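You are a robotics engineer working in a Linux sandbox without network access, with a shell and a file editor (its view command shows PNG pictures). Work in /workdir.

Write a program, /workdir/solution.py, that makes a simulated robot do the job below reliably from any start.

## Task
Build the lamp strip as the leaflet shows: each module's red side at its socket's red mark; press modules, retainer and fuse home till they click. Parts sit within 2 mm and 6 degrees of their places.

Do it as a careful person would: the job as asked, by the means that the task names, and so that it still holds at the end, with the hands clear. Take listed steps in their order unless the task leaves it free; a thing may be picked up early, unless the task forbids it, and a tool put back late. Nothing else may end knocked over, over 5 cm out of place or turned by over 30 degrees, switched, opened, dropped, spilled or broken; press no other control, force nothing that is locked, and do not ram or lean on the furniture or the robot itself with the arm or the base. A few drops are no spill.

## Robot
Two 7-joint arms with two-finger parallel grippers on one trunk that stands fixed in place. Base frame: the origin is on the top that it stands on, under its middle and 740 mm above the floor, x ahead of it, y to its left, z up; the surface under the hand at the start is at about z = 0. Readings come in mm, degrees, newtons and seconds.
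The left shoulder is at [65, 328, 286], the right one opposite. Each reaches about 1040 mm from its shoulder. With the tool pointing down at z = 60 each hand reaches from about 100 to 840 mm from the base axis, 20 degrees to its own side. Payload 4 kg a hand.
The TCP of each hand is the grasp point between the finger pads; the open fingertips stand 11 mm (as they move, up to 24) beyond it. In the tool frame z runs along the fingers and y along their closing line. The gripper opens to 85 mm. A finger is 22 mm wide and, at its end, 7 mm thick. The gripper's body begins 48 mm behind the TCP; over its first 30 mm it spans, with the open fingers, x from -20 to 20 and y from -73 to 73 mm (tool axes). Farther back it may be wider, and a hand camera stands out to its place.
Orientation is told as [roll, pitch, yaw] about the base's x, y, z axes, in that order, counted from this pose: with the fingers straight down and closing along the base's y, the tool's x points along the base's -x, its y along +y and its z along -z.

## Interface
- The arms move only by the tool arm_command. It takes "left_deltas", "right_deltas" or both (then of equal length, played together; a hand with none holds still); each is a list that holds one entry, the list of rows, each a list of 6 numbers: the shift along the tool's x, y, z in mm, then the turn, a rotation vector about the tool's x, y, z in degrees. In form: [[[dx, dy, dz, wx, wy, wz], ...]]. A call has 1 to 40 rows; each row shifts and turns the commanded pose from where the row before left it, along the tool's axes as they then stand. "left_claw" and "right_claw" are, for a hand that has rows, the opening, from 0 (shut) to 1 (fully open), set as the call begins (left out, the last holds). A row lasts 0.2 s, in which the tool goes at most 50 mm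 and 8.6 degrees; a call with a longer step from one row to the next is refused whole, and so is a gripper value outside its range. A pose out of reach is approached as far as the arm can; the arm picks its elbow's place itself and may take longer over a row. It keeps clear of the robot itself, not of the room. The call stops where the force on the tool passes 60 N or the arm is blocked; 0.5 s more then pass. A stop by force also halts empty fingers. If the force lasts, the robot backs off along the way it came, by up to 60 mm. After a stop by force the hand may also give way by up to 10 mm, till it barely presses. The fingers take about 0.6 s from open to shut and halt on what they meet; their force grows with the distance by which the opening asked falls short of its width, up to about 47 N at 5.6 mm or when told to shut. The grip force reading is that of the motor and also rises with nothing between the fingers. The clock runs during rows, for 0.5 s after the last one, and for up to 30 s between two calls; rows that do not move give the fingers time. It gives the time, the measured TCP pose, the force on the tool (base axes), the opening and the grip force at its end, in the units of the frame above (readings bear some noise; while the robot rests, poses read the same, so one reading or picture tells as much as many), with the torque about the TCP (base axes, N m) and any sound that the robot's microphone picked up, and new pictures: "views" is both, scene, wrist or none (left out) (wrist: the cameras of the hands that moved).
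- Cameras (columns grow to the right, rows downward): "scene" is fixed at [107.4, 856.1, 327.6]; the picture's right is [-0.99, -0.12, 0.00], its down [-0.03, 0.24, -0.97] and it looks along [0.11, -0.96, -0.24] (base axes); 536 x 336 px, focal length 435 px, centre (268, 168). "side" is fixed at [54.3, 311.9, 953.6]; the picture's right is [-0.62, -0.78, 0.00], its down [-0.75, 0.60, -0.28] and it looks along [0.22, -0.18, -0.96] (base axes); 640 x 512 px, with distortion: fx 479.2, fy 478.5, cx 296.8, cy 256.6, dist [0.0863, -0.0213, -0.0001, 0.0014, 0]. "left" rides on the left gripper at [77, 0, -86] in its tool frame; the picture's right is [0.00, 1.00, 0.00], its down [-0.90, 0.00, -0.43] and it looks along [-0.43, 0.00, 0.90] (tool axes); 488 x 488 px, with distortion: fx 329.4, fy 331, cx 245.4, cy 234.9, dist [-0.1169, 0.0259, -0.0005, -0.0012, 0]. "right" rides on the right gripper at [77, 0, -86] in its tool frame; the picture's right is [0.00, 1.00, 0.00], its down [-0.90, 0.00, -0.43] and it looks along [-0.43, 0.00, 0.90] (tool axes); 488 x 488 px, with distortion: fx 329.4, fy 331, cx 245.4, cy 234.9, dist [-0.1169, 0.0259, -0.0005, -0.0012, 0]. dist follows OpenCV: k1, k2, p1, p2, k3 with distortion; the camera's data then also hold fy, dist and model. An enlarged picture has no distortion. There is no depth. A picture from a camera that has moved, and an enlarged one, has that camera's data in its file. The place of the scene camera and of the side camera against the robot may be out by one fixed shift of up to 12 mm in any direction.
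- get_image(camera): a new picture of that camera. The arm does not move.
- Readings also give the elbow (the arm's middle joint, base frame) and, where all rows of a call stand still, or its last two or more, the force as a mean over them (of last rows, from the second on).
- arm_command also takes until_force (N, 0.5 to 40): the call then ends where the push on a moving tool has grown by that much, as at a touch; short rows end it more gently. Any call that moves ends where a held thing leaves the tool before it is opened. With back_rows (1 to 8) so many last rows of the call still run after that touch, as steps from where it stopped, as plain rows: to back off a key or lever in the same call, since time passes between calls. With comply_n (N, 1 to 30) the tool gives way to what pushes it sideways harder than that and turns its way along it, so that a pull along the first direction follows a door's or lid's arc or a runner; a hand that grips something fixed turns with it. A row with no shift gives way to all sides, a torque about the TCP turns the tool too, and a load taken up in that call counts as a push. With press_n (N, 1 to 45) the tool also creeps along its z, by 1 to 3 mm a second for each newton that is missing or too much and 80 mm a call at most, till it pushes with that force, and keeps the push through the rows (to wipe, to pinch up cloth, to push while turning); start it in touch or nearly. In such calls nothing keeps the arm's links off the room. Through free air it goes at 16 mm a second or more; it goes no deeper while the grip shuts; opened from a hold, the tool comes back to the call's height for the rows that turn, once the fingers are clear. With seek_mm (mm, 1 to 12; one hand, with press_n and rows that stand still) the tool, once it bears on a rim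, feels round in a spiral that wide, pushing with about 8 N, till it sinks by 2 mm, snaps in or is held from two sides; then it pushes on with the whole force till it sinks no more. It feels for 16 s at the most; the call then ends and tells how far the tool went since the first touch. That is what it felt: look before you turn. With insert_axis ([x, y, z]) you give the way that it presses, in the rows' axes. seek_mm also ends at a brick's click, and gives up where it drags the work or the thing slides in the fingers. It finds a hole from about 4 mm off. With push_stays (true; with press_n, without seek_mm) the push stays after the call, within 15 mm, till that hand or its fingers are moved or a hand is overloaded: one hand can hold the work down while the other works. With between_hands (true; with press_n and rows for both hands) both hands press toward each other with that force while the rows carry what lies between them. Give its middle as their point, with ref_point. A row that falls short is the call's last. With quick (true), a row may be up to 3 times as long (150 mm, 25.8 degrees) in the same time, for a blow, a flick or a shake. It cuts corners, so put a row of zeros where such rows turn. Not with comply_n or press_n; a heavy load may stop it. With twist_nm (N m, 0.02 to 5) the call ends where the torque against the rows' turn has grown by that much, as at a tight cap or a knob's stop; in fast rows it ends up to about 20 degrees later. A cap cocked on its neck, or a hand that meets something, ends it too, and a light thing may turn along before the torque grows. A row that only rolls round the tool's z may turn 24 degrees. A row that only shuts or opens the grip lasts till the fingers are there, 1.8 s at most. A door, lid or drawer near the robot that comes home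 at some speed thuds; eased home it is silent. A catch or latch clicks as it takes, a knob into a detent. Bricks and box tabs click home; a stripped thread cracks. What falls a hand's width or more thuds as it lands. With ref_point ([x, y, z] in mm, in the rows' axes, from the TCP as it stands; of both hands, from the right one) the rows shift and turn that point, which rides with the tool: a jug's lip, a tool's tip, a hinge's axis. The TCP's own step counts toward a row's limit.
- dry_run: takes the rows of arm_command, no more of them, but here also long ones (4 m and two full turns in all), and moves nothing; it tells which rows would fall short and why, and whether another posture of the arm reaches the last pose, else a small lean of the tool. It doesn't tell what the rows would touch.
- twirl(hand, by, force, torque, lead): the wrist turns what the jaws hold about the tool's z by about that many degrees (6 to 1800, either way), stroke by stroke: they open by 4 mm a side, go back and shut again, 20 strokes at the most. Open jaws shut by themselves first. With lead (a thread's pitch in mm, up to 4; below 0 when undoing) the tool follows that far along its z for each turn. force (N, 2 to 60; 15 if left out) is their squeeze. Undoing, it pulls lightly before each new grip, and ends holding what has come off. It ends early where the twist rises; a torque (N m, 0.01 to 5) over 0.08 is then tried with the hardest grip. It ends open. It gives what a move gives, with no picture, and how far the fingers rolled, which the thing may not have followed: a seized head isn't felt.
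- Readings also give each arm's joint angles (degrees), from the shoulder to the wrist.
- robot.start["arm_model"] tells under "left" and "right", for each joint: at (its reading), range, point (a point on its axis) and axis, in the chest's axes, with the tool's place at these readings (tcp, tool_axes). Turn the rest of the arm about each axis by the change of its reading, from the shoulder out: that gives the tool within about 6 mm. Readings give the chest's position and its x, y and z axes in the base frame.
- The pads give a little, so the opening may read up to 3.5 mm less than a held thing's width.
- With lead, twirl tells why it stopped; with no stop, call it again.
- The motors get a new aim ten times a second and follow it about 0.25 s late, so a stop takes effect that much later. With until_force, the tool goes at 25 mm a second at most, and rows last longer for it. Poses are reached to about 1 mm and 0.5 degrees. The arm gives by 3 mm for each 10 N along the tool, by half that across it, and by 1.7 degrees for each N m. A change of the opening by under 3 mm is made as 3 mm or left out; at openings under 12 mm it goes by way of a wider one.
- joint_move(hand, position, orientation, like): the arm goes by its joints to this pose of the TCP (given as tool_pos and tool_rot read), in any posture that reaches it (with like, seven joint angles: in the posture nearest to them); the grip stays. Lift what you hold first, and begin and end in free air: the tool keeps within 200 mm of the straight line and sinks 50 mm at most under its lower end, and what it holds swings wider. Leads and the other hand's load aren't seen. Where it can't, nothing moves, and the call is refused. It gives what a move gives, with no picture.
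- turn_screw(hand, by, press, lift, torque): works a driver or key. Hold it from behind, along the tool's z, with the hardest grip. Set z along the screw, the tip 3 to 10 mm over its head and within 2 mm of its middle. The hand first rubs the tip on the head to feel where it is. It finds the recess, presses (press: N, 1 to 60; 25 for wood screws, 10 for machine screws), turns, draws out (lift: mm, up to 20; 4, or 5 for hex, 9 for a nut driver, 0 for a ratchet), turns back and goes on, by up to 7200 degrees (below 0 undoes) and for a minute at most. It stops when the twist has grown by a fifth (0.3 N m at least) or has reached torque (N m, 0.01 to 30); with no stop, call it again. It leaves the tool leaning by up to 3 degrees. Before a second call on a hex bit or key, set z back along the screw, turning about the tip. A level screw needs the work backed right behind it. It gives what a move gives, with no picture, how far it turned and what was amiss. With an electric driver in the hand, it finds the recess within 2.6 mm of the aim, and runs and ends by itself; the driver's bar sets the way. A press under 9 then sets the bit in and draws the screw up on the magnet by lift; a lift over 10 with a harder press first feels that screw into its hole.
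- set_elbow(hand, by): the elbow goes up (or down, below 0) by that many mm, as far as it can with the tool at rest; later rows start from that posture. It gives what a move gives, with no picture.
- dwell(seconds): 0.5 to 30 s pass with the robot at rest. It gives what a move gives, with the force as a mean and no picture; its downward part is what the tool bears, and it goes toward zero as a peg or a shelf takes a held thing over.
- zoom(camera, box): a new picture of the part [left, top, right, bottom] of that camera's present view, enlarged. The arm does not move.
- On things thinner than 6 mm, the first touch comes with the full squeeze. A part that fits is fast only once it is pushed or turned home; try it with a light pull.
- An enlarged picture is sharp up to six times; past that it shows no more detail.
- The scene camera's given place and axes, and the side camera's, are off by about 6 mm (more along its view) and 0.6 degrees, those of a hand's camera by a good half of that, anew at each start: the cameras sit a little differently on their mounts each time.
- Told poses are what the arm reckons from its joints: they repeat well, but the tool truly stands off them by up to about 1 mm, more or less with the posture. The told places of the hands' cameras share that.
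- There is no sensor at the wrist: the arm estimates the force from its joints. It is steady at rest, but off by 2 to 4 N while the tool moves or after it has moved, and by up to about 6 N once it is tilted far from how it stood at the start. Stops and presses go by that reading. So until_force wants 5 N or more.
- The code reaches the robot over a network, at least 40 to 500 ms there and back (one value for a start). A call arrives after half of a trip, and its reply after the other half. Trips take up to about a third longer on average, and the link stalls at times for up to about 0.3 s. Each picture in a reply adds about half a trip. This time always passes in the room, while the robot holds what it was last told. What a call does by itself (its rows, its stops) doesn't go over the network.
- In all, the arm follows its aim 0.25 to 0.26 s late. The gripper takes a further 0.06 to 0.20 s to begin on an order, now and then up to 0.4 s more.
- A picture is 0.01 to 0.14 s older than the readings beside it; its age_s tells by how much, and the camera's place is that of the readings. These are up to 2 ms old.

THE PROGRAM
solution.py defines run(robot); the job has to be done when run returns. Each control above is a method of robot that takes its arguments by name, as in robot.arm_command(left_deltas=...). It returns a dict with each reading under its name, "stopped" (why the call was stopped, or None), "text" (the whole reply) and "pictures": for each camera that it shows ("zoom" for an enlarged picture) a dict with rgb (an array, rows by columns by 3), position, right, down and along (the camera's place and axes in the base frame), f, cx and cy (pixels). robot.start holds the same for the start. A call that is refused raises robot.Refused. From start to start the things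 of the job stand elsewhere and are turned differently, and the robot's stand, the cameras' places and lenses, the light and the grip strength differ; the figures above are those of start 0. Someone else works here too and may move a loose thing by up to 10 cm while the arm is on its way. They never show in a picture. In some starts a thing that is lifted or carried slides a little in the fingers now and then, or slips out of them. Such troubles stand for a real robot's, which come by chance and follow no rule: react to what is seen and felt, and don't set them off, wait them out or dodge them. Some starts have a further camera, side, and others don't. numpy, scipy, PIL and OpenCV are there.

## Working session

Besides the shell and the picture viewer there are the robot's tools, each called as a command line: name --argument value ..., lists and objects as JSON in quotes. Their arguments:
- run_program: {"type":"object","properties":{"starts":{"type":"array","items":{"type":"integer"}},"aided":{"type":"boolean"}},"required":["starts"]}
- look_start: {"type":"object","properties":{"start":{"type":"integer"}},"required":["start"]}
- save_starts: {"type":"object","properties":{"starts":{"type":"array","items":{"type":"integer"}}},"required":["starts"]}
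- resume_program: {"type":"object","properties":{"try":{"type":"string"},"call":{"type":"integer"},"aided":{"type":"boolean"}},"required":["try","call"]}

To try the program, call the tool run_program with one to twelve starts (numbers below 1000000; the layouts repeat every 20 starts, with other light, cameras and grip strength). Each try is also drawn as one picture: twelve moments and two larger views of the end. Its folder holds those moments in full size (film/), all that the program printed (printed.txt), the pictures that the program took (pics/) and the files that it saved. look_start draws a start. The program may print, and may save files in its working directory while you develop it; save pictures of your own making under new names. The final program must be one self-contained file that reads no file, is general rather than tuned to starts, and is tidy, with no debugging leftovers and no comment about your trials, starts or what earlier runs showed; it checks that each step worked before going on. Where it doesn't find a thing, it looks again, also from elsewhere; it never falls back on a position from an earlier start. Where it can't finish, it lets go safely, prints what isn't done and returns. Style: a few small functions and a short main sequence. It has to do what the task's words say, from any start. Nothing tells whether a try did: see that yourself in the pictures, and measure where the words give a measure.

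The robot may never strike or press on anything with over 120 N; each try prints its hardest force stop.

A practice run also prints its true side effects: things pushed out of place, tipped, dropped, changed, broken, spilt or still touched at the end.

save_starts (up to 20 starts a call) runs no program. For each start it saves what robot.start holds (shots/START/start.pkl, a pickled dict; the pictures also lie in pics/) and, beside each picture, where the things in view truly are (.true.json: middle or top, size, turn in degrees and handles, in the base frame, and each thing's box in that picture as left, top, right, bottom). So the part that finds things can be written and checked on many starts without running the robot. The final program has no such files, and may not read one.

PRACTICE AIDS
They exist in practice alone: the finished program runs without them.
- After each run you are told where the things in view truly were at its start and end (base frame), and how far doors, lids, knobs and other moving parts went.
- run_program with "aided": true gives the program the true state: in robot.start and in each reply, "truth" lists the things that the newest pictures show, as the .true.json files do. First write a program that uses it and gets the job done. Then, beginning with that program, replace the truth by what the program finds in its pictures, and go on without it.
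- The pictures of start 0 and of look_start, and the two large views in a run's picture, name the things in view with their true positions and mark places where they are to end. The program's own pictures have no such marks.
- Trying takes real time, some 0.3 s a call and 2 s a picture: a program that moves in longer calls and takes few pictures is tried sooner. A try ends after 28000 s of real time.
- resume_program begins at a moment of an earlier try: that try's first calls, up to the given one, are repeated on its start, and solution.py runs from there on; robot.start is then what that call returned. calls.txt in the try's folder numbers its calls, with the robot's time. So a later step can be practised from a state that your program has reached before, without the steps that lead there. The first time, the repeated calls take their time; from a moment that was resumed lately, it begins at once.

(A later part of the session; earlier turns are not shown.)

```bash
cd /workdir/dev; cat p2_sight.py
```

```text
# ---------------------------------------------------------------- what the things look like

BRIGHT, DARK = (.3, .3, .4), (-.2, -.5, -.3)
RED, YELLOW, PURPLE, BLUE, GOLD = (1, -.6, -.4), (.6, .4, -1), (0, -1, 1), (-.6, -.4, 0), (.6, .4, 0)
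NOT_GREEN, NOT_BLUE, UNLIKE = (1.3, -1.3, 0), (.3, 0, -1), (0, 0, 0)


def rectangle(x, y, length, width, step):
    """Points round a rectangle, with their outward normals."""
    def spread(size):
        count = max(2, round(size / step))
        return (np.arange(count) - (count - 1) / 2) * (size - 1.5) / count
    return np.array([(x + t, y + s * width / 2, 0, s) for s in (-1, 1) for t in spread(length)]
                    + [(x + s * length / 2, y + t, s, 0) for s in (-1, 1) for t in spread(width)])


def circle(x, diameter, count):
    normals = np.exp(2j * np.pi * np.arange(count) / count).view(float).reshape(-1, 2)
    return np.c_[normals * diameter / 2 + [x, 0], normals]


def arc(diameter, side):
    """The third of a circle that lies toward +x or -x."""
    outline = circle(0, diameter, 48)
    return outline[outline[:, 2] * side > .45]


def flanks(x, length, width):
    """The two sides of a rectangle that run along x."""
    outline = rectangle(x, 0, length, width, 2)
    return outline[outline[:, 3] != 0]


def hole(outline):
    return outline * [1, 1, -1, -1]


def without(outline, *normal):
    return outline[outline[:, 2:] @ normal < .9]


def wall(outline, colour, bottom, top=None):
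    """Edges of a shape that has more of a colour than what lies round it. The camera sees
    the bottom edge of a wall that faces it and the top edge of one that faces away."""
    return np.c_[outline, np.tile([bottom, bottom if top is None else top, *colour], (len(outline), 1))]


def block(length, width, bottom, top, x=0, y=0):
    return np.array([[x - length / 2, y - width / 2, bottom], [x + length / 2, y + width / 2, top]])


@dataclass(eq=False)
class Kind:
    name: str
    edges: np.ndarray   # x, y, normal (2), bottom, top, colour (3)
    blocks: list        # the room that it takes
    period: int         # it looks the same after this turn
    cell: float         # grid on which it is searched
    sure: float         # share of its edges that have to agree with a picture
    base: float = 0     # height of its origin over the mat
    tilt: float = .3    # how far from level it may stand

    @property
    def radius(self):
        return norm(self.edges[:, :2], axis=1).max()


@dataclass(eq=False)
class Thing:
    kind: Kind
    pose: np.ndarray

    @property
    def place(self):
        return self.pose[:3, 3]


SOCKETS, PEGS, HOLDER = (-80, -20, 40), (-116, 76), 110
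MAT_Z = 6

_corners = rectangle(0, 0, 29.66, 29.66, 3.5)
_corners = _corners[(abs(_corners[:, :2]).min(axis=1) > 7) & (_corners[:, 1] > -12)]
_stripe = rectangle(0, -13.98, 30, 2.34, 3)
_blades = np.vstack([rectangle(x, -16.1, 7.85, 11.3, 2.5) for x in (-6.95, 6.95)])

SINK = Kind('heat sink', np.vstack(
    [wall(rectangle(0, 0, 255, 64, 14), BLUE, 0), wall(rectangle(-20, 27, 70, 7, 9), BRIGHT, 0),
     wall(rectangle(HOLDER, 0, 17.6, 34, 5), NOT_BLUE, 0, 13)]
    + [wall(without(rectangle(x, -22.6, 30, 6, 5), 0, 1), RED, 0) for x in SOCKETS]
    + [wall(without(rectangle(x, 0, 36.8, 36.8, 9), 0, -1), NOT_BLUE, 0, 4.5) for x in SOCKETS]
    + [wall(rectangle(x + dx, 0, 5, 14, 7), GOLD, 0) for x in SOCKETS for dx in (-7, 7)]),
    [block(260, 72, -32, 0), block(157, 37, 0, 4.5, -20), block(18, 34, 0, 13, HOLDER)]
    + [block(15, 15, 0, 23.4, x) for x in PEGS] + [block(7, 7, 0, 36, x) for x in PEGS], 360, 3, .3, 31.6)
MODULE = Kind('module', np.vstack([
    wall(rectangle(0, 0, 11, 11, 3), PURPLE, 14.2), wall(circle(0, 25.45, 16), DARK, 14.2, 20),
    wall(hole(circle(0, 20.4, 12)), DARK, 14.2, 20), wall(_corners, BRIGHT, 13.6),
    wall(_stripe[(_stripe[:, 3] < 0) | (_stripe[:, 3] > 0) & (abs(_stripe[:, 0]) > 6)], RED, 14.2)]),
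    [block(30, 30, 0, 14), block(24, 24, 0, 20)], 360, 1.5, .5, tilt=8)
LENS = Kind('lens', wall(circle(0, 27, 36), BRIGHT, 8), [block(27, 27, 0, 8), block(21, 21, 0, 25)], 1, 1.5, .62)
HELD_LENS = replace(LENS, sure=.6, edges=np.vstack([      # as seen from its +x side, between the fingers
    wall(arc(26.9, 1), BRIGHT, 8), wall(hole(arc(22.05, 1)), BRIGHT, 8.2), wall(arc(19.55, -1), BRIGHT, 19.9)]))
RETAINER = Kind('retainer', np.vstack(
    [wall(rectangle(0, 0, 214, 40, 14), NOT_GREEN, 0, 8)]
    + [wall(hole(circle(x, 23, 10)), NOT_GREEN, 0, 8) for x in (-60, 0, 60)]),
    [block(214, 40, 0, 8)], 180, 3, .35, 12, tilt=3)
FUSE = Kind('fuse', np.vstack([
    wall(rectangle(0, 0, 28.6, 19.7, 3), YELLOW, 8.8, 8.3), wall(without(_blades, 0, 1), (.7, 0, .3), 5)]),
    [block(29, 20, 0, 9), block(22, 12, 4, 5, 0, -16)], 360, 1.5, .65, tilt=2)
_ends = rectangle(0, .1, 27, 19.8, 3)
HELD_FUSE = replace(FUSE, sure=.5, edges=np.vstack([      # the pads hide its sides; its blades are mirrors
    wall(_ends[_ends[:, 3] != 0], YELLOW, 1, 8.3), wall(without(_blades, 0, 1), UNLIKE, 5)]))
LYING_MODULE = Kind('module on its side', np.vstack([
    wall(rectangle(0, 0, 13.8, 29.7, 3), (1, -.3, 0), 29.8), wall(flanks(10.5, 6, 25.4), DARK, 12, 18),
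    wall([(13, y, 1, 0) for y in (-5, -2.5, 0, 2.5, 5)], DARK, 2.8, 27.2)]),
    [block(20, 30, 0, 30, 3)], 360, 1.5, .65, tilt=8)
LYING_LENS = Kind('lens on its side', np.vstack([
    wall(arc(22.6, 1) + [1.2, 0, 0, 0], BRIGHT, 8.7, 14.2), wall(flanks(0, 8, 21.8), BRIGHT, 8.7, 14.2),
    wall(flanks(-5.8, 3, 27), BRIGHT, 10.5, 16.5), wall(flanks(-9.6, 4, 20), BRIGHT, 12, 17)]),
    [block(27, 27, 0, 27)], 360, 1.5, .65)
LYING = {MODULE: LYING_MODULE, LENS: LYING_LENS}
TOPPLED = {MODULE: frame((-7, 0, 15), (0, 90, 0)), LENS: frame((-12, 0, 15.2), (0, 106.7, 0))}
STAND = Kind('stand', np.vstack([wall(rectangle(0, 0, 34, 18, 4), BRIGHT, 13),
                                 wall(rectangle(0, 0, 22, 3, 4), DARK, 13)]), [block(34, 18, 0, 13)], 180, 1.5, .8)


# ---------------------------------------------------------------- finding things in pictures

def slopes(view, grid, bottom, top, *colour):
    """At each point of a level grid, the way out of such a wall as a complex number up to 1."""
    toward = (view.camera[:2, 3] - grid[..., :2]) @ [1, 1j]
    field = 0
    for height, side in ((bottom, 1), (top, -1)):
        shade = view.colours(view.project(grid + [0, 0, height])) @ colour
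        fall = -np.nan_to_num(ndimage.gaussian_filter(shade, .7, (1, 0)) + 1j * ndimage.gaussian_filter(shade, .7, (0, 1)))
        field = field + fall / (abs(fall) + 4) * (side * (fall * toward.conj()).real > 0)
    return field.astype(np.complex64)


def search(view, kind, z, low, high, count):
    """Level poses between two corners at which the picture looks most like the thing."""
    rim = int(kind.radius / kind.cell) + 2
    xs, ys = (np.arange(a - rim * kind.cell, b + rim * kind.cell, kind.cell) for a, b in zip(low, high))
    grid = np.stack(np.meshgrid(xs, ys, z, indexing='ij'), axis=-1)[:, :, 0]
    fields = {look: slopes(view, grid, *look) for look in set(map(tuple, kind.edges[:, 4:]))}
    rows, columns = len(xs) - 2 * rim, len(ys) - 2 * rim
    best, best_yaw = np.full((rows, columns), -np.inf), np.zeros((rows, columns))
    for yaw in np.arange(0, kind.period, np.degrees(2 * kind.cell / kind.radius)):
        turn, score = np.exp(1j * np.radians(yaw)), 0
        for edge in kind.edges:
            spot, normal = complex(*edge[:2]) * turn / kind.cell, complex(*edge[2:4]) * turn
            i, j = rim + round(spot.real), rim + round(spot.imag)
            score += (fields[tuple(edge[4:])][i:i + rows, j:j + columns] * np.complex64(normal.conjugate())).real
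        best_yaw[score > best] = yaw
        best = np.maximum(best, score)
    peaks = np.argwhere(best == ndimage.maximum_filter(best, 2 * round(8 / kind.cell) + 1))
    peaks = sorted(map(tuple, peaks), key=lambda peak: -best[peak])[:count]
    return [level(xs[i + rim], ys[j + rim], z, best_yaw[i, j]) for i, j in peaks]


def trace(view, edges, pose, reach):
    """Finds a thing's edges within reach of where they should lie. Gives a function that tells,
    for a pose of the thing in the camera's frame, by how many mm it misses each of them."""
    eye = apply(inv(pose), view.camera[:3, 3])
    faces = np.sum((eye[:2] - edges[:, :2]) * edges[:, 2:4], axis=1) > 0
    points = np.c_[edges[:, :2], np.where(faces, edges[:, 4], edges[:, 5])]
    pixels = view.project(apply(pose, points))
    along = view.project(apply(pose, points + np.c_[-edges[:, 3], edges[:, 2], 0 * faces] * .1)) - pixels
    along /= np.maximum(norm(along, axis=1, keepdims=True), 1e-9)
    across = along[:, ::-1] * [-1, 1] * np.sign(eye[2] - points[:, 2:])
    scale = view.focal / norm(eye - points, axis=1)
    blur = max(1, view.focal / 700)
    span = reach * np.median(scale) + 2 * blur
    steps = np.arange(-span, span, blur / 2)
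    lines = pixels[:, None] + across[:, None] * steps[:, None]
    colours = np.mean([view.colours(lines + along[:, None] * blur * i) for i in (-1, 0, 1)], axis=0)
    light = colours ** 2 / (2 * np.nan_to_num(colours, nan=128).mean(axis=(1, 2), keepdims=True) + 1)
    falls = np.nan_to_num(-ndimage.gaussian_filter1d(light, 1.5, axis=1, order=1, mode='nearest'))
    fall = np.where(edges[:, 6:].any(axis=1)[:, None], np.einsum('esc,ec->es', falls, edges[:, 6:]), norm(falls, axis=2) / 2)
    crest = (fall[:, 1:-1] > fall[:, :-2]) & (fall[:, 1:-1] >= fall[:, 2:]) & (fall[:, 1:-1] > 1.2)
    peak = (crest * fall[:, 1:-1] * np.exp(-(steps[1:-1] / span) ** 2)).argmax(axis=1) + 1
    seen = crest.any(axis=1)
    before, top, after = (fall[np.arange(len(fall)), peak + i] for i in (-1, 0, 1))
    offset = steps[peak] + (before - after) / np.minimum(before - 2 * top + after, -1e-6) * blur / 4
    found = pixels + across * offset[:, None]
    return lambda local: (np.sum((view.pixels(apply(local, points)) - found) * across, axis=1) / scale)[seen]


def settle(misses, freedom, tolerance, change):
    """The change, small against freedom, that best does away with most misses."""
    def costs(trial):
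        return np.r_[tolerance * np.arctan(misses(trial) / tolerance), .3 * trial / freedom]
    return least_squares(costs, change, x_scale=freedom, max_nfev=12).x


def fit(view, kind, pose, freedom, reach=3, pivot=None):
    """Lays a thing's edges onto the picture; gives the share that agree and the pose. Freedom
    tells how far it may be shifted along and turned about each axis of the pivot (or its own)."""
    pivot = pose if pivot is None else pivot
    to_camera, from_pivot = inv(view.camera) @ pivot, inv(pivot) @ pose
    grain = max(.3, .5 * norm(to_camera[:3, 3]) / view.focal)

    def placed(change):
        return to_camera @ frame(change[:3], change[3:]) @ from_pivot

    change = np.zeros(6)
    for span in np.geomspace(reach, 1.5 * grain, 5):
        misses = trace(view, kind.edges, view.camera @ placed(change), span)
        change = settle(lambda trial: misses(placed(trial)), np.array(freedom, float), span / 2, change)
    return np.sum(abs(misses(placed(change))) < grain) / len(kind.edges), view.camera @ placed(change)


def fit_mount(views, poses):
    """How a camera truly sits on its hand, from views of the sink and its pose in each."""
    traces = [trace(view, SINK.edges, pose, .6) for view, pose in zip(views, poses)]
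    sink = level(*poses[0][:3, 3], heading(poses[0][:3, 0]))

    def misses(change):
        mount, placed = frame(change[:3], change[3:6]), sink @ frame(change[6:9], change[9:])
        return np.concatenate([miss(inv(view.told @ mount) @ placed) for view, miss in zip(views, traces)])

    change = np.zeros(12)
    for tolerance in (20, 2, .3):
        change = settle(misses, np.array([10, 10, 10, 2, 2, 2, 20, 20, 20, .3, .3, 5]), tolerance, change)
    return frame(change[:3], change[3:6]), sink @ frame(change[6:9], change[9:]), np.median(abs(misses(change)))


def red_side_back(view, pose):
    """The one of a module's four like poses that has its red side toward -y."""
    def redness(turned):
        stripe = apply(turned, [(x, -14, 14.2) for x in (-12, -9, 9, 12)])
        return np.nansum(view.colours(view.project(stripe)) @ RED)
    return max((pose @ level(0, 0, 0, yaw) for yaw in range(0, 360, 90)), key=redness)
```

```bash
cd /workdir/dev; cat p3_bench.py; cat p4_grasp.py
```

```text
def find(view, kind, z, low, high, count):
    """Fits the thing at the likeliest places of a picture; gives the share and the pose of each good fit."""
    fits = [fit(view, kind, pose, (10, 10, 3, kind.tilt, kind.tilt, 10), 4)
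            for pose in search(view, kind, z, low, high, count)]
    return [(share, pose) for share, pose in fits if share >= kind.sure]


def find_mat(views):
    """The green mat's pose (y along its length, x away from the robot) and its size."""
    grid = np.stack(np.meshgrid(np.arange(0, 700, 2), np.arange(-600, 700, 2), MAT_Z), axis=-1)[:, :, 0]
    green = np.zeros(grid.shape[:2], bool)
    for view in views:
        green |= view.colours(view.project(grid)) @ (-.5, .88, -.5) > 0
    patches = ndimage.label(ndimage.binary_opening(green, iterations=4))[0]
    if not patches.any():
        raise Trouble('the mat is not to be seen')
    mat = patches == np.bincount(patches.ravel())[1:].argmax() + 1
    middle, size, yaw = cv2.minAreaRect(np.float32(grid[mat][:, :2]))
    yaw += 90 * (size[0] > size[1])
    return level(*middle, 0, (yaw + 90) % 180 - 90), sorted(size)


def like(pose, former, period):
    """Of the poses in which a thing looks the same, the one nearest to its former one."""
    turn = heading((inv(pose) @ former)[:3, 0])
    return pose @ level(0, 0, 0, period * round(turn / period))


# ---------------------------------------------------------------- the bench

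STATIONS = {'right': [(290, 110), (400, -40)], 'left': [(400, 120), (290, -30)]}


def clearance(points, things):
    """How far the points stay from the things; nothing fits under a thing."""
    least = np.inf
    for thing in things:
        local = apply(inv(thing.pose), points)
        for low, high in thing.kind.blocks:
            outside = np.maximum(low[:2] - local[:, :2], local[:, :2] - high[:2]).max(axis=1)
            least = min(least, np.maximum(outside, local[:, 2] - high[2]).min())
    return least


def apart(pose, things):
    """How far the middle of a pose lies from the things, seen from above."""
    return clearance([(*pose[:2, 3], -50)], things)


def fixture(pose, *blocks):
    return Thing(Kind('fixture', None, blocks, 0, 0, 0), pose)


class Bench:
    """The two hands, of which one works at a time, and what is known to lie before them."""

    def __init__(self, robot):
        self.hands = [Hand(robot, side) for side in STATIONS]
        self.working = self.way = None
        self.wanted = {RETAINER: 1, MODULE: 3, FUSE: 1, STAND: 1, LENS: 3}
        self.sink = Thing(replace(SINK), None)
        self.loose, self.fixtures, self.ground, self.rests = [], [], [], []

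    def use(self, hand):
        if self.working not in (None, hand):
            self.working.park()
        self.working = hand
        if hand.twisted:
            note('UNFOLD', hand.side, hand.reading('joint angles'))  #dbg
            hand.unfold()
        return hand

    def besides(self, thing):
        return [other for other in (self.sink, *self.loose, *self.fixtures) if other is not thing]

    def overview(self, shift):
        views = []
        for hand in sorted(self.hands, key=lambda hand: hand is not self.working):
            for station in STATIONS[hand.side]:
                self.use(hand).travel(pointing_down((*np.add(station, shift), 330), -90 * hand.outward, 25.5), gap=85)
                views.append(hand.zoom())
                dump(views[-1], tag='survey', kind='lens', part=np.eye(4), share=0)  #dbg
        return views

    def survey(self, shift=(0, 0)):
        """Looks over the whole bench and notes where everything is."""
        views = self.overview(shift)
        self.mat, self.mat_size = find_mat(views)
        width, length = self.mat_size
        self.ground = [fixture(self.mat, block(4000, 4000, -1, 0), block(width, length, 0, MAT_Z))]
        leaflet = self.mat @ frame((width / 2 + 15, 0, 0), (0, -58, 0))
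        self.fixtures = [fixture(leaflet, block(330, length, -1, 0, 165)),
                         *(fixture(level(*post, 0), block(96, 96, 0, 400)) for post in self.working.posts)]
        found = []
        for kind, count in {self.sink.kind: 1, **self.wanted}.items():
            fits = [match for view in views * (count > 0) for match in find(view, kind, (0, -480), (560, 560), 8)]
            for share, pose in sorted(fits, key=lambda match: -match[0]):
                if count and apart(pose, self.fixtures + found) > 5:
                    count -= 1
                    found.append(Thing(kind, pose))
                    note('found', kind.name, share, pose[:3, 3].round(1), round(heading(pose[:3, 0])))  #dbg
            if not found:
                raise Trouble('the heat sink is not to be seen')
        self.sink, *self.loose = found
        self.rests = self.rests or [replace(thing) for thing in found if thing.kind is RETAINER]

    def locate(self, hand, thing):
        """Measures a thing from where the hand is; if it has been moved, looks round for it."""
        kind, wide = thing.kind, hand.zoom()
        freedom = (10, 10, 5, kind.tilt, kind.tilt, 10)
        fits = [fit(wide, kind, thing.pose, freedom, 5), *find(wide, kind, thing.place[:2] - 130, thing.place[:2] + 130, 6)]
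        fits = [(share - min(norm(pose[:2, 3] - thing.place[:2]), 20) / 400, pose) for share, pose in fits
                if share >= kind.sure and (thing is self.sink or apart(pose, self.besides(thing)) > 5)]
        if not fits:
            dump(wide, tag='lost', kind=kind.name, part=thing.pose, share=0)  #dbg
            raise Trouble(f'the {kind.name} is no longer where it was')
        pose = max(fits, key=lambda match: match[0])[1]
        view = wide if kind.radius > 50 else hand.look(pose[:3, 3], 40)
        if kind is MODULE:
            pose = red_side_back(view, fit(view, kind, pose, freedom, 2)[1])
        share, pose = fit(view, kind, pose, freedom, 2)
        note('located', kind.name, share, pose[:3, 3].round(1), round(heading(pose[:3, 0]), 1), 'moved', norm(pose[:2, 3] - thing.place[:2]))  #dbg
        dump(view, tag='locate', kind=kind.name, part=pose, share=share)  #dbg
        if share < kind.sure:
            raise Trouble(f'the {kind.name} does not look as it should')
        thing.pose = like(pose, thing.pose, kind.period)

    def calibrate(self, hand):
        """Finds how the hand's camera truly sits, from three views of the sink."""
        self.use(hand).mount = np.eye(4)
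        views, poses = [], []
        for roll, leans, z in ((0, (25, -20), 170), (-90, (0, 15), 170), (90, (0, 15), 150)):
            yaw = hand.bearing(self.sink.place) + roll
            choice = [pointing_down((*self.sink.place[:2], z), yaw, lean) for lean in leans]
            hand.travel(next((pose for pose in choice if hand.strain(pose) < 3), choice[-1]), gap=85)
            self.locate(hand, self.sink)
            views.append(hand.look(self.sink.place, 100))
            poses.append(fit(views[-1], SINK, self.sink.pose, (5, 5, 5, 1, 1, 3), 2)[1])
        mount, sink, miss = fit_mount(views, poses)
        note('mount', hand.side, mount[:3, 3].round(1), turn_of(mount), sink[:3, 3].round(1), round(miss, 3))  #dbg
        if miss > .2 or norm(mount[:3, 3]) > 20:
            raise Trouble(f'the views of the {hand.side} camera do not agree')
        hand.mount, self.sink.pose = mount, sink

    def built_in(self, part, seat):
        """Notes a part as done: it takes room on the sink and hides some of its edges."""
        kind = self.sink.kind
        kind.edges = kind.edges[[clearance([edge[[0, 1, 5]]], [Thing(part.kind, seat)]) > 0 for edge in kind.edges]]
        kind.blocks = kind.blocks + [np.sort(apply(seat, corners), axis=0) for corners in part.kind.blocks]
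        self.loose.remove(part)
        self.wanted[part.kind] -= 1


# ---------------------------------------------------------------- choosing a grasp

def fingertip(gap):
    """How far the fingertips stand beyond the TCP."""
    return np.sqrt(57 ** 2 - (gap / 2 - 6.3) ** 2) - 33


@lru_cache
def hand_shape(gap):
    """Points on the outside of fingers, gripper, camera and wrist, in the tool frame."""
    profile = ((0, 0), (0, 3.5), (0, 7), (8, 9), (16, 12), (27, 14), (38, 14), (50, 25), (18, 0), (24, 0))
    points = [(x * (1 if back else .8), s * (gap / 2 + out), fingertip(gap) - back)
              for x in np.linspace(-11, 11, 5) for s in (-1, 1) for back, out in profile]
    points += [(x, s * (gap / 2 + out), fingertip(gap) - 3) for x in (-11, 11) for s in (-1, 1) for out in (0, 7)]
    points += itertools.product((-20, 0, 20), np.linspace(-73, 73, 11), (-48, -78))
    points += itertools.product((55, 75, 95), (-16, 0, 16), (-70, -100))
    points += [(*rim[:2], z) for rim in circle(0, 100, 10) for z in range(-85, -350, -40)]
    return np.array(points, float)


@dataclass
class Grasp:
    pose: np.ndarray    # of the tool, in the part's frame
    width: float
    cost: float


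def grasp(width, yaw, lean, low, high, x=0, y=0, cost=0):
    """Pads that touch a part between the heights low and high, round the place x, y."""
    pose = pointing_down((0, 0, 0), yaw, lean)
    pad = apply(pose, [(a, 0, fingertip(width) - b) for a in np.linspace(-11, 11, 23) for b in range(38)
                       if norm([max(abs(a) - 8, 0), max(3 - b, 0)]) <= 3])
    touch = pad[pad[:, 2] <= pad[:, 2].min() + high - low].mean(axis=0)
    return Grasp(level(x - touch[0], y - touch[1], low - pad[:, 2].min()) @ pose, width,
                 cost + (norm([x, y]) + abs(lean) / 3) / 5)


QUARTERS, LEANS = range(0, 360, 90), (0, -12, 12, -24, 24, -36, 36, -48, 48)
GRASPS_TO_BUILD = {
    MODULE: [grasp(30, yaw, 0, 6.3, 14) for yaw in QUARTERS],
    LENS: [grasp(21.6, yaw, 0, 9, 17) for yaw in range(0, 360, 15)],
    RETAINER: [grasp(40, yaw, 0, 1, 8, x) for yaw in (0, 180) for x in (0, -25, 25)],
    FUSE: [grasp(29, -90, lean, 1.2, 9, 0, 4.5, (60 - lean) / 3) for lean in (60, 53, 46)]}
GRASPS_TO_SHIFT = {
    MODULE: [grasp(30, yaw, lean, 3.5, 14) for yaw in QUARTERS for lean in LEANS],
    LENS: [grasp(21.6, yaw, lean, 9, 17) for yaw in range(0, 360, 30) for lean in LEANS],
    RETAINER: [grasp(40, yaw, lean, 0, 8) for yaw in (0, 180) for lean in LEANS],
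    FUSE: [grasp(29, yaw, lean, 1.5, 9, 0, y) for yaw in (90, 270) for lean in LEANS for y in (0, -7, 7)]
    + [grasp(32, yaw, lean, 1.5, 9, x, -6, 3) for yaw in (0, 180) for lean in LEANS for x in (0, -5, 5)]}


@dataclass
class Way:
    """How a hand takes a part and where it leaves it."""
    cost: float
    hand: Hand
    part: Thing
    grasp: Grasp
    gaps: tuple         # opening of the fingers to take it and to leave it
    goal: np.ndarray
    final: bool = True
    origin: np.ndarray = None   # where it was lifted from

    def tool(self, pose):
        return pose @ self.grasp.pose

    def is_in_reach(self):
        hand, take, leave = self.hand, self.tool(self.part.pose), self.tool(self.goal)
        return hand.can_follow(hand.route(hand.pose, take) + hand.route(take, leave))


def room(bench, hand, part, pose, grasp):
    """How hard it is to have the fingers round a part at this pose, and how far to open them."""
    tool, others = pose @ grasp.pose, bench.besides(part)
    strain = hand.strain(tool) + hand.strain(on_high(tool))
    for play in (7, 4.5, 2.5) if strain < np.inf else ():
        points = apply(tool, hand_shape(grasp.width + 2 * play))
        free = clearance(points, others)
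        if free > 1.2 and clearance(points, bench.ground) > -1:
            cramped = clearance(apply(tool, hand_shape(grasp.width)), others) < 0
            by_post = max(0, 90 - norm(points[:, None, :2] - hand.posts, axis=2).min())
            return strain + 3 / free + (7 - play) / 2 + 8 * cramped + by_post / 4, grasp.width + 2 * play
    return np.inf, 0


def ways(bench, part, pose, grasps, goals):
    """For each hand and grasp, the two best ways to bring a part from this pose to one of the goals."""
    for hand, grasp in itertools.product(bench.hands, grasps):
        take, first_gap = room(bench, hand, part, pose, grasp)
        ends = [(*room(bench, hand, part, goal, grasp), goal) for goal in goals if take < np.inf]
        for leave, last_gap, goal in sorted(ends, key=lambda end: end[0])[:2]:
            if leave < np.inf:
                cost = take + leave + grasp.cost + (hand is not bench.working)
                yield Way(cost, hand, part, grasp, (first_gap, last_gap), goal)


def least_cost(choice):
    return min((way.cost for way in choice), default=np.inf)


def detours(bench, part, seats):
    """The ways to shift a part to a free place on the mat from which it is easily built in."""
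    width, length = np.subtract(bench.mat_size, 70) / 2
    others = bench.besides(part) + bench.rests * (part.kind is not RETAINER)
    places = [bench.mat @ level(x, y, MAT_Z) for x in np.linspace(-width, width, 6) for y in np.linspace(-length, length, 15)]
    places = sorted((place for place in places if apart(place, others) > part.kind.radius + 30),
                    key=lambda place: offset(place, bench.sink.pose)[0])[:24]
    spots = [place @ level(0, 0, 0, yaw) for place in places for yaw in range(0, part.kind.period, 30)]
    costs = [least_cost(ways(bench, part, spot, GRASPS_TO_BUILD[part.kind][:4], seats)) for spot in spots]
    good = [spots[i] for i in np.argsort(costs)[:20] if costs[i] < min(costs) + 3]
    return [replace(way, cost=way.cost + min(costs) + 3, final=False)
            for way in ways(bench, part, part.pose, GRASPS_TO_SHIFT[part.kind], good)]


def choose(bench, kind, seats):
    """The easiest way to get on with a part of this kind."""
    parts = [thing for thing in bench.loose if thing.kind is kind]
    choice = [way for part in parts for way in ways(bench, part, part.pose, GRASPS_TO_BUILD[kind], seats)]
    if least_cost(choice) > 6:
        choice += [way for part in parts for way in detours(bench, part, seats)]
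    for way in sorted(choice, key=lambda way: way.cost)[:50]:
        bench.use(way.hand)
        hand, take, leave = way.hand, way.tool(way.part.pose), way.tool(way.goal); note('  try', hand.side, way.cost)  #dbg
        if way.is_in_reach():
            note('way', kind.name, way.final, hand.side, 'cost', way.cost, way.gaps, way.part.place.round(), way.goal[:3, 3].round(), 'lean', round(np.degrees(np.arccos(-way.grasp.pose[2, 2]))), np.round(hand.joints(take)), np.round(hand.joints(leave)))  #dbg
            return way
    raise Trouble(f'no hand can take the {kind.name}' if parts else f'no {kind.name} is to be seen')
```

```bash
cd /workdir/dev; cat p5_work.py; cat build.sh; cat resume_head.txt
```

```text
# ---------------------------------------------------------------- taking and leaving parts

def approach(bench, kind, seats):
    """Brings a hand over a part, and chooses anew if the part lies otherwise than was thought."""
    for _ in range(6):
        way = bench.way = choose(bench, kind, [bench.sink.pose @ seat for seat in seats])
        part, former = way.part, way.part.pose
        way.hand.travel(on_high(way.tool(former)), gap=way.gaps[0])
        bench.locate(way.hand, part)
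        cost, gap = room(bench, way.hand, part, part.pose, way.grasp)
        shift, turn = offset(former, part.pose)
        if cost < way.cost + 3 and shift < 12 and turn < 20 and way.is_in_reach():
            way.gaps = gap, way.gaps[1]
            return way
    raise Trouble(f'the {kind.name} keeps moving')


def hover(way):
    """Lines the open fingers up just over the part; gives the tool's pose."""
    hand, part = way.hand, way.part
    above = level(0, 0, 22)
    hand.travel(on_high(way.tool(part.pose @ above)), gap=way.gaps[0])
    if not hand.move(way.tool(part.pose @ above), until_force=12):
        raise Trouble(f'something is in the way over the {part.kind.name}')
    for left in (3, 2, 1, 0):
        view = hand.look(part.place, part.kind.radius + 15)
        share, pose = fit(view, part.kind, part.pose, (3, 3, 1, 1, 1, 3), 2)
        dump(view, tag='hover', kind=part.kind.name, part=pose, share=share)  #dbg
        if share < .6 * part.kind.sure or offset(pose, part.pose)[0] > 4:
            raise Trouble(f'the {part.kind.name} has been moved')
        part.pose = like(pose, part.pose, part.kind.period)
        note('  hover', share, offset(view.tool, way.tool(part.pose @ above)), part.place)  #dbg
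        if not left or offset(view.tool, way.tool(part.pose @ above))[0] < 1:
            return view.tool
        hand.command(rows_between(view.tool, way.tool(part.pose @ above), 5, 3))


def take(way):
    """Grips the part and lifts it."""
    hand, part = way.hand, way.part
    if not hand.command(rows_between(hover(way), way.tool(part.pose), 4, 3), until_force=10):
        raise Trouble(f'the fingers met something beside the {part.kind.name}')
    hand.command([STILL] * 4, gap=0)
    note('  gap', hand.reading('finger_gap'), hand.reading('grasp_force'), hand.reading('contact_force'))  #dbg
    check_hold(way)
    way.origin = part.pose
    hand.move(raised(hand.pose, 25), step=10)


def check_hold(way):
    if not -4.5 < way.hand.reading('finger_gap') - way.grasp.width < 2:
        note('gap', way.hand.reading('finger_gap'))  #dbg
        raise Trouble(f'the {way.part.kind.name} is not rightly in the fingers')


HELD = {MODULE: (MODULE, (3, 1, 3, 1.5, 6, 1.5)), RETAINER: (RETAINER, (3, 1, 3, 1.5, 6, 1.5)),
        LENS: (HELD_LENS, (.4, .7, 3, .3, .3, .3)), FUSE: (HELD_FUSE, (3, 1, 3, .3, .5, .3))}
UP_AND_DOWN = (.05, .05, 3, .05, .05, .05)


def upright(tool, position):
    return pointing_down(position, heading(tool[:3, 1]) + 90)


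def measure_held(way, bearing=False):
    """Measures the held part, which may have slid in the fingers; gives the tool's pose.
    A part that bears on the strip is half hidden, so only its height is measured."""
    check_hold(way)
    hand, part = way.hand, way.part
    model, freedom = HELD[part.kind]
    view = hand.look((hand.pose @ inv(way.grasp.pose))[:3, 3], part.kind.radius + 20)
    pads = upright(view.tool, apply(view.tool, (0, 0, fingertip(way.grasp.width) - 4)))
    facing = level(0, 0, 0, heading(way.grasp.pose[:3, 0]) * (part.kind is LENS))
    former = view.tool @ inv(way.grasp.pose) @ facing
    fits = [fit(view, model, raised(former, -slide), UP_AND_DOWN if bearing else freedom, 1.5, pads)
            for slide in (0, 2, 4, 6, 8, -2, -4)]
    share, pose = max(fits, key=lambda match: match[0] - offset(match[1], former)[0] / 100)
    note('  in hand', share, pose[:3, 3] - former[:3, 3], turn_of(inv(view.tool) @ pose @ inv(former) @ view.tool))  #dbg
    dump(view, tag='hand', kind=part.kind.name, part=pose, share=share)  #dbg
    if share < .6 * model.sure:
        if not bearing:
            raise Trouble(f'the {part.kind.name} has shifted in the fingers')
        pose = former
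    part.pose = pose @ inv(facing)
    way.grasp = replace(way.grasp, pose=inv(part.pose) @ view.tool)
    return view.tool


def let_go(way, gap):
    way.hand.command([STILL] * 3, gap=gap)
    way.origin = None
    way.hand.rise()


def set_down(way, pose, gap):
    way.hand.travel(on_high(way.tool(pose)))
    way.hand.move(raised(way.tool(pose), -4), until_force=6)
    let_go(way, gap)
    way.part.pose = pose


# ---------------------------------------------------------------- building parts in

LEAD = {MODULE: 7.5, LENS: 8, RETAINER: 20, FUSE: 15}       # a part is lined up this high over its seat
RIM = {MODULE: 3.2, LENS: 3.2, RETAINER: 6, FUSE: 10.7}     # if it bears higher than this, it has missed
NUDGES = ((0, 0), (0, 0), (1.2, 0), (-1.2, 0), (0, 1), (0, -1))
PRESS_POINTS = {MODULE: [(0, 0, 20)], RETAINER: [(30, 0, 8), (-30, 0, 8)], FUSE: [(0, 10, 4.5)]}


def find_seat(bench, way, local):
    """Carries the part over the sink and measures where its seat now is."""
    hand, tool = way.hand, way.tool(bench.sink.pose @ local)
    lookout = on_high(upright(tool, tool[:3, 3]))
    if way.part.kind is RETAINER:
        lookout = min((lookout @ level(0, y, 0) for y in (-75, 75)), key=hand.strain)
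    hand.travel(lookout)
    bench.locate(hand, bench.sink)
    measure_held(way)
    return bench.sink.pose @ local


def line_up(way, goal):
    """Brings the held part to a pose; gives the tool's pose."""
    hand, part = way.hand, way.part
    hand.travel(on_high(way.tool(goal)))
    hand.move(raised(way.tool(goal), 3), until_force=12)
    for left in (3, 2, 1, 0):
        tool = measure_held(way)
        note('  miss', part.place - goal[:3, 3], turn_of(part.pose @ inv(goal)))  #dbg
        if not left or norm((part.place - goal[:3, 3]) / (1, 1, 3)) < .6 and offset(part.pose, goal)[1] < .8:
            return tool
        hand.command(rows_between(tool, way.tool(goal), 5, 3), until_force=15)


def enter(way, seat):
    """Lowers the part till it bears; says whether it has found its way in."""
    hand, part = way.hand, way.part
    tool = line_up(way, raised(seat, LEAD[part.kind]))
    hand.heard = ''
    down = rows_between(tool, raised(tool, seat[2, 3] - part.place[2] - 8), 2, 3)
    if hand.command(down, until_force=16 if part.kind is FUSE else 8):
        note('  no touch')  #dbg
        return hand.clicked
    measure_held(way, bearing=True)
    note('  touch', part.place - seat[:3, 3], turn_of(part.pose @ inv(seat)), hand.reading('contact_force'))  #dbg
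    return hand.clicked or part.place[2] - seat[2, 3] < RIM[part.kind]


def press(hand):
    hand.command([STILL] * 12, press_n=45, insert_axis=(-hand.pose[2, :3]).tolist())


def press_from_above(hand, point):
    """Presses on a place with the fingertips."""
    touch = upright(hand.pose, point + (0, 0, fingertip(8)))
    hand.travel(raised(touch, 14), gap=8)
    if not hand.move(raised(touch, -4), step=2, until_force=8):
        press(hand)
        note('  top press', hand.reading('contact_force'), hand.pose[:3, 3] - touch[:3, 3])  #dbg
    hand.rise()


def press_home(way, seat):
    """Presses the part in the grip and, if it has not clicked by that, from above."""
    hand, kind = way.hand, way.part.kind
    press(hand)
    note('  press', hand.reading('contact_force'), hand.reading('finger_gap'), (hand.pose @ inv(way.grasp.pose))[:3, 3] - seat[:3, 3])  #dbg
    let_go(way, way.gaps[1])
    for point in PRESS_POINTS[kind] * 3:
        if not hand.clicked:
            press_from_above(hand, apply(seat, point))
    return hand.clicked


def lay_in(way, seat):
    """Lets the part go, and looks from up to three sides whether it lies in its seat."""
    hand, kind = way.hand, way.part.kind
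    let_go(way, way.gaps[1])
    above = hand.pose
    for roll in (0, 60, -60):
        hand.move(above @ level(0, 0, 0, roll))
        view = hand.look(seat[:3, 3], kind.radius + 40)
        share, pose = fit(view, kind, seat, (3, 3, .3, .1, .1, .1), 2)
        dump(view, tag='after', kind=kind.name, part=pose, share=share, seat=seat)  #dbg
        note('  after', share, (inv(seat) @ pose)[:3, 3])  #dbg
        if share > .5 and offset(pose, seat)[0] < 3:
            return True
    return False


def build_in(bench, way):
    kind, local = way.part.kind, inv(bench.sink.pose) @ way.goal
    measure_held(way)
    for nudge in NUDGES:
        seat = find_seat(bench, way, level(*nudge, 0) @ local)
        if enter(way, seat):
            break
    else:
        raise Trouble(f'the {kind.name} does not go in')
    if not (press_home if kind in PRESS_POINTS else lay_in)(way, seat):
        raise Stuck(f'the {kind.name} is not home')
    bench.built_in(way.part, local)


def fit_part(bench, kind, seats):
    """Builds in one part of this kind, after shifting it to a better place if it needs that."""
    for _ in range(3):
        way = approach(bench, kind, seats)
        take(way)
        if way.final:
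            return build_in(bench, way)
        set_down(way, way.goal, way.gaps[1])
    raise Trouble(f'the {kind.name} lies badly wherever it is put')


# ---------------------------------------------------------------- the job

FUSE_ON_END = frame((0, 0, 23), (0, 0, 90)) @ frame(turn=(90, 0, 0)) @ level(0, 0, -4.5)
STEPS = [*((MODULE, [level(x, 0, 0)]) for x in SOCKETS),
         *((LENS, [level(x, 0, 15, yaw) for yaw in range(0, 360, 30)]) for x in SOCKETS),
         (RETAINER, [level(-20, 0, 23.4, yaw) for yaw in (0, 180)]),
         (FUSE, [level(HOLDER, 0, 0, yaw) @ FUSE_ON_END for yaw in (0, 180)])]


def free_hand(bench):
    """Lays back a part that is still held, and takes the hand up."""
    way, bench.way = bench.way, None
    if way is None:
        return
    gap = way.hand.reading('finger_gap')
    if way.origin is not None and gap > 8:
        with suppress(Trouble):
            return set_down(way, way.origin, way.gaps[0])
        way.hand.move(raised(way.hand.pose, -way.hand.pose[2, 3]), until_force=6)
    let_go(way, max(gap, min(way.gaps)))


def persist(bench, step, *arguments):
    """Does a step; after a trouble it looks over the bench again, from elsewhere, and tries anew."""
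    for shift in (None, (0, 0), (40, 50), (-40, -50), (40, -50), (-40, 50)):
        try:
            if shift:
                bench.survey(shift)
            return step(*arguments)
        except Trouble as trouble:
            reason = trouble
            note('TROUBLE', trouble, 'at', bench.working.reply['clock'])  #dbg
            print('Trouble:', trouble)
            free_hand(bench)
    raise reason


def get_ready(bench):
    for hand in bench.hands:
        hand.unfold()
        hand.park()
    persist(bench, bench.survey)
    for hand in reversed(bench.hands):
        persist(bench, bench.calibrate, hand)
    persist(bench, bench.survey)


def run(robot):
    bench, steps = Bench(robot), list(STEPS)
    try:
        get_ready(bench)
        while steps:
            persist(bench, fit_part, bench, *steps[0])
            steps.pop(0)
        print('The lamp strip is built.')
    except (Trouble, Stuck) as trouble:
        print(f'Not built in: {", ".join(kind.name for kind, _ in steps)} ({trouble})')
    finally:  #dbg
        import pickle; pickle.dump(DUMP, open('dump.pkl', 'wb')); open('log.txt', 'w').write('\n'.join(LOG) + '\n')  #dbg
    with suppress(Trouble):
        bench.use(bench.working or bench.hands[0]).park()
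#!/bin/bash
cd /workdir
if [ "$1" = final ]; then cat dev/p[0-9]_*.py | grep -v '#dbg$' > solution.py; else cat dev/p[0-9]_*.py > solution.py; [ -n "$1" ] && echo "$1" >> solution.py; fi
python3 -c "import solution" && wc -l solution.py; rm -rf __pycache__

def resumed(robot):
    robot.start['arm_model'] = {s: {'point': [[60, y, -128]]} for s, y in (('left', 330), ('right', -330))}
    robot.start['chest position'] = [0, 0, 286]
    robot.start['pictures'] = {s: dict(f=329.4, dist=[-.1169], cx=245.4, cy=234.9) for s in ('left', 'right')}
    return Bench(robot)
```

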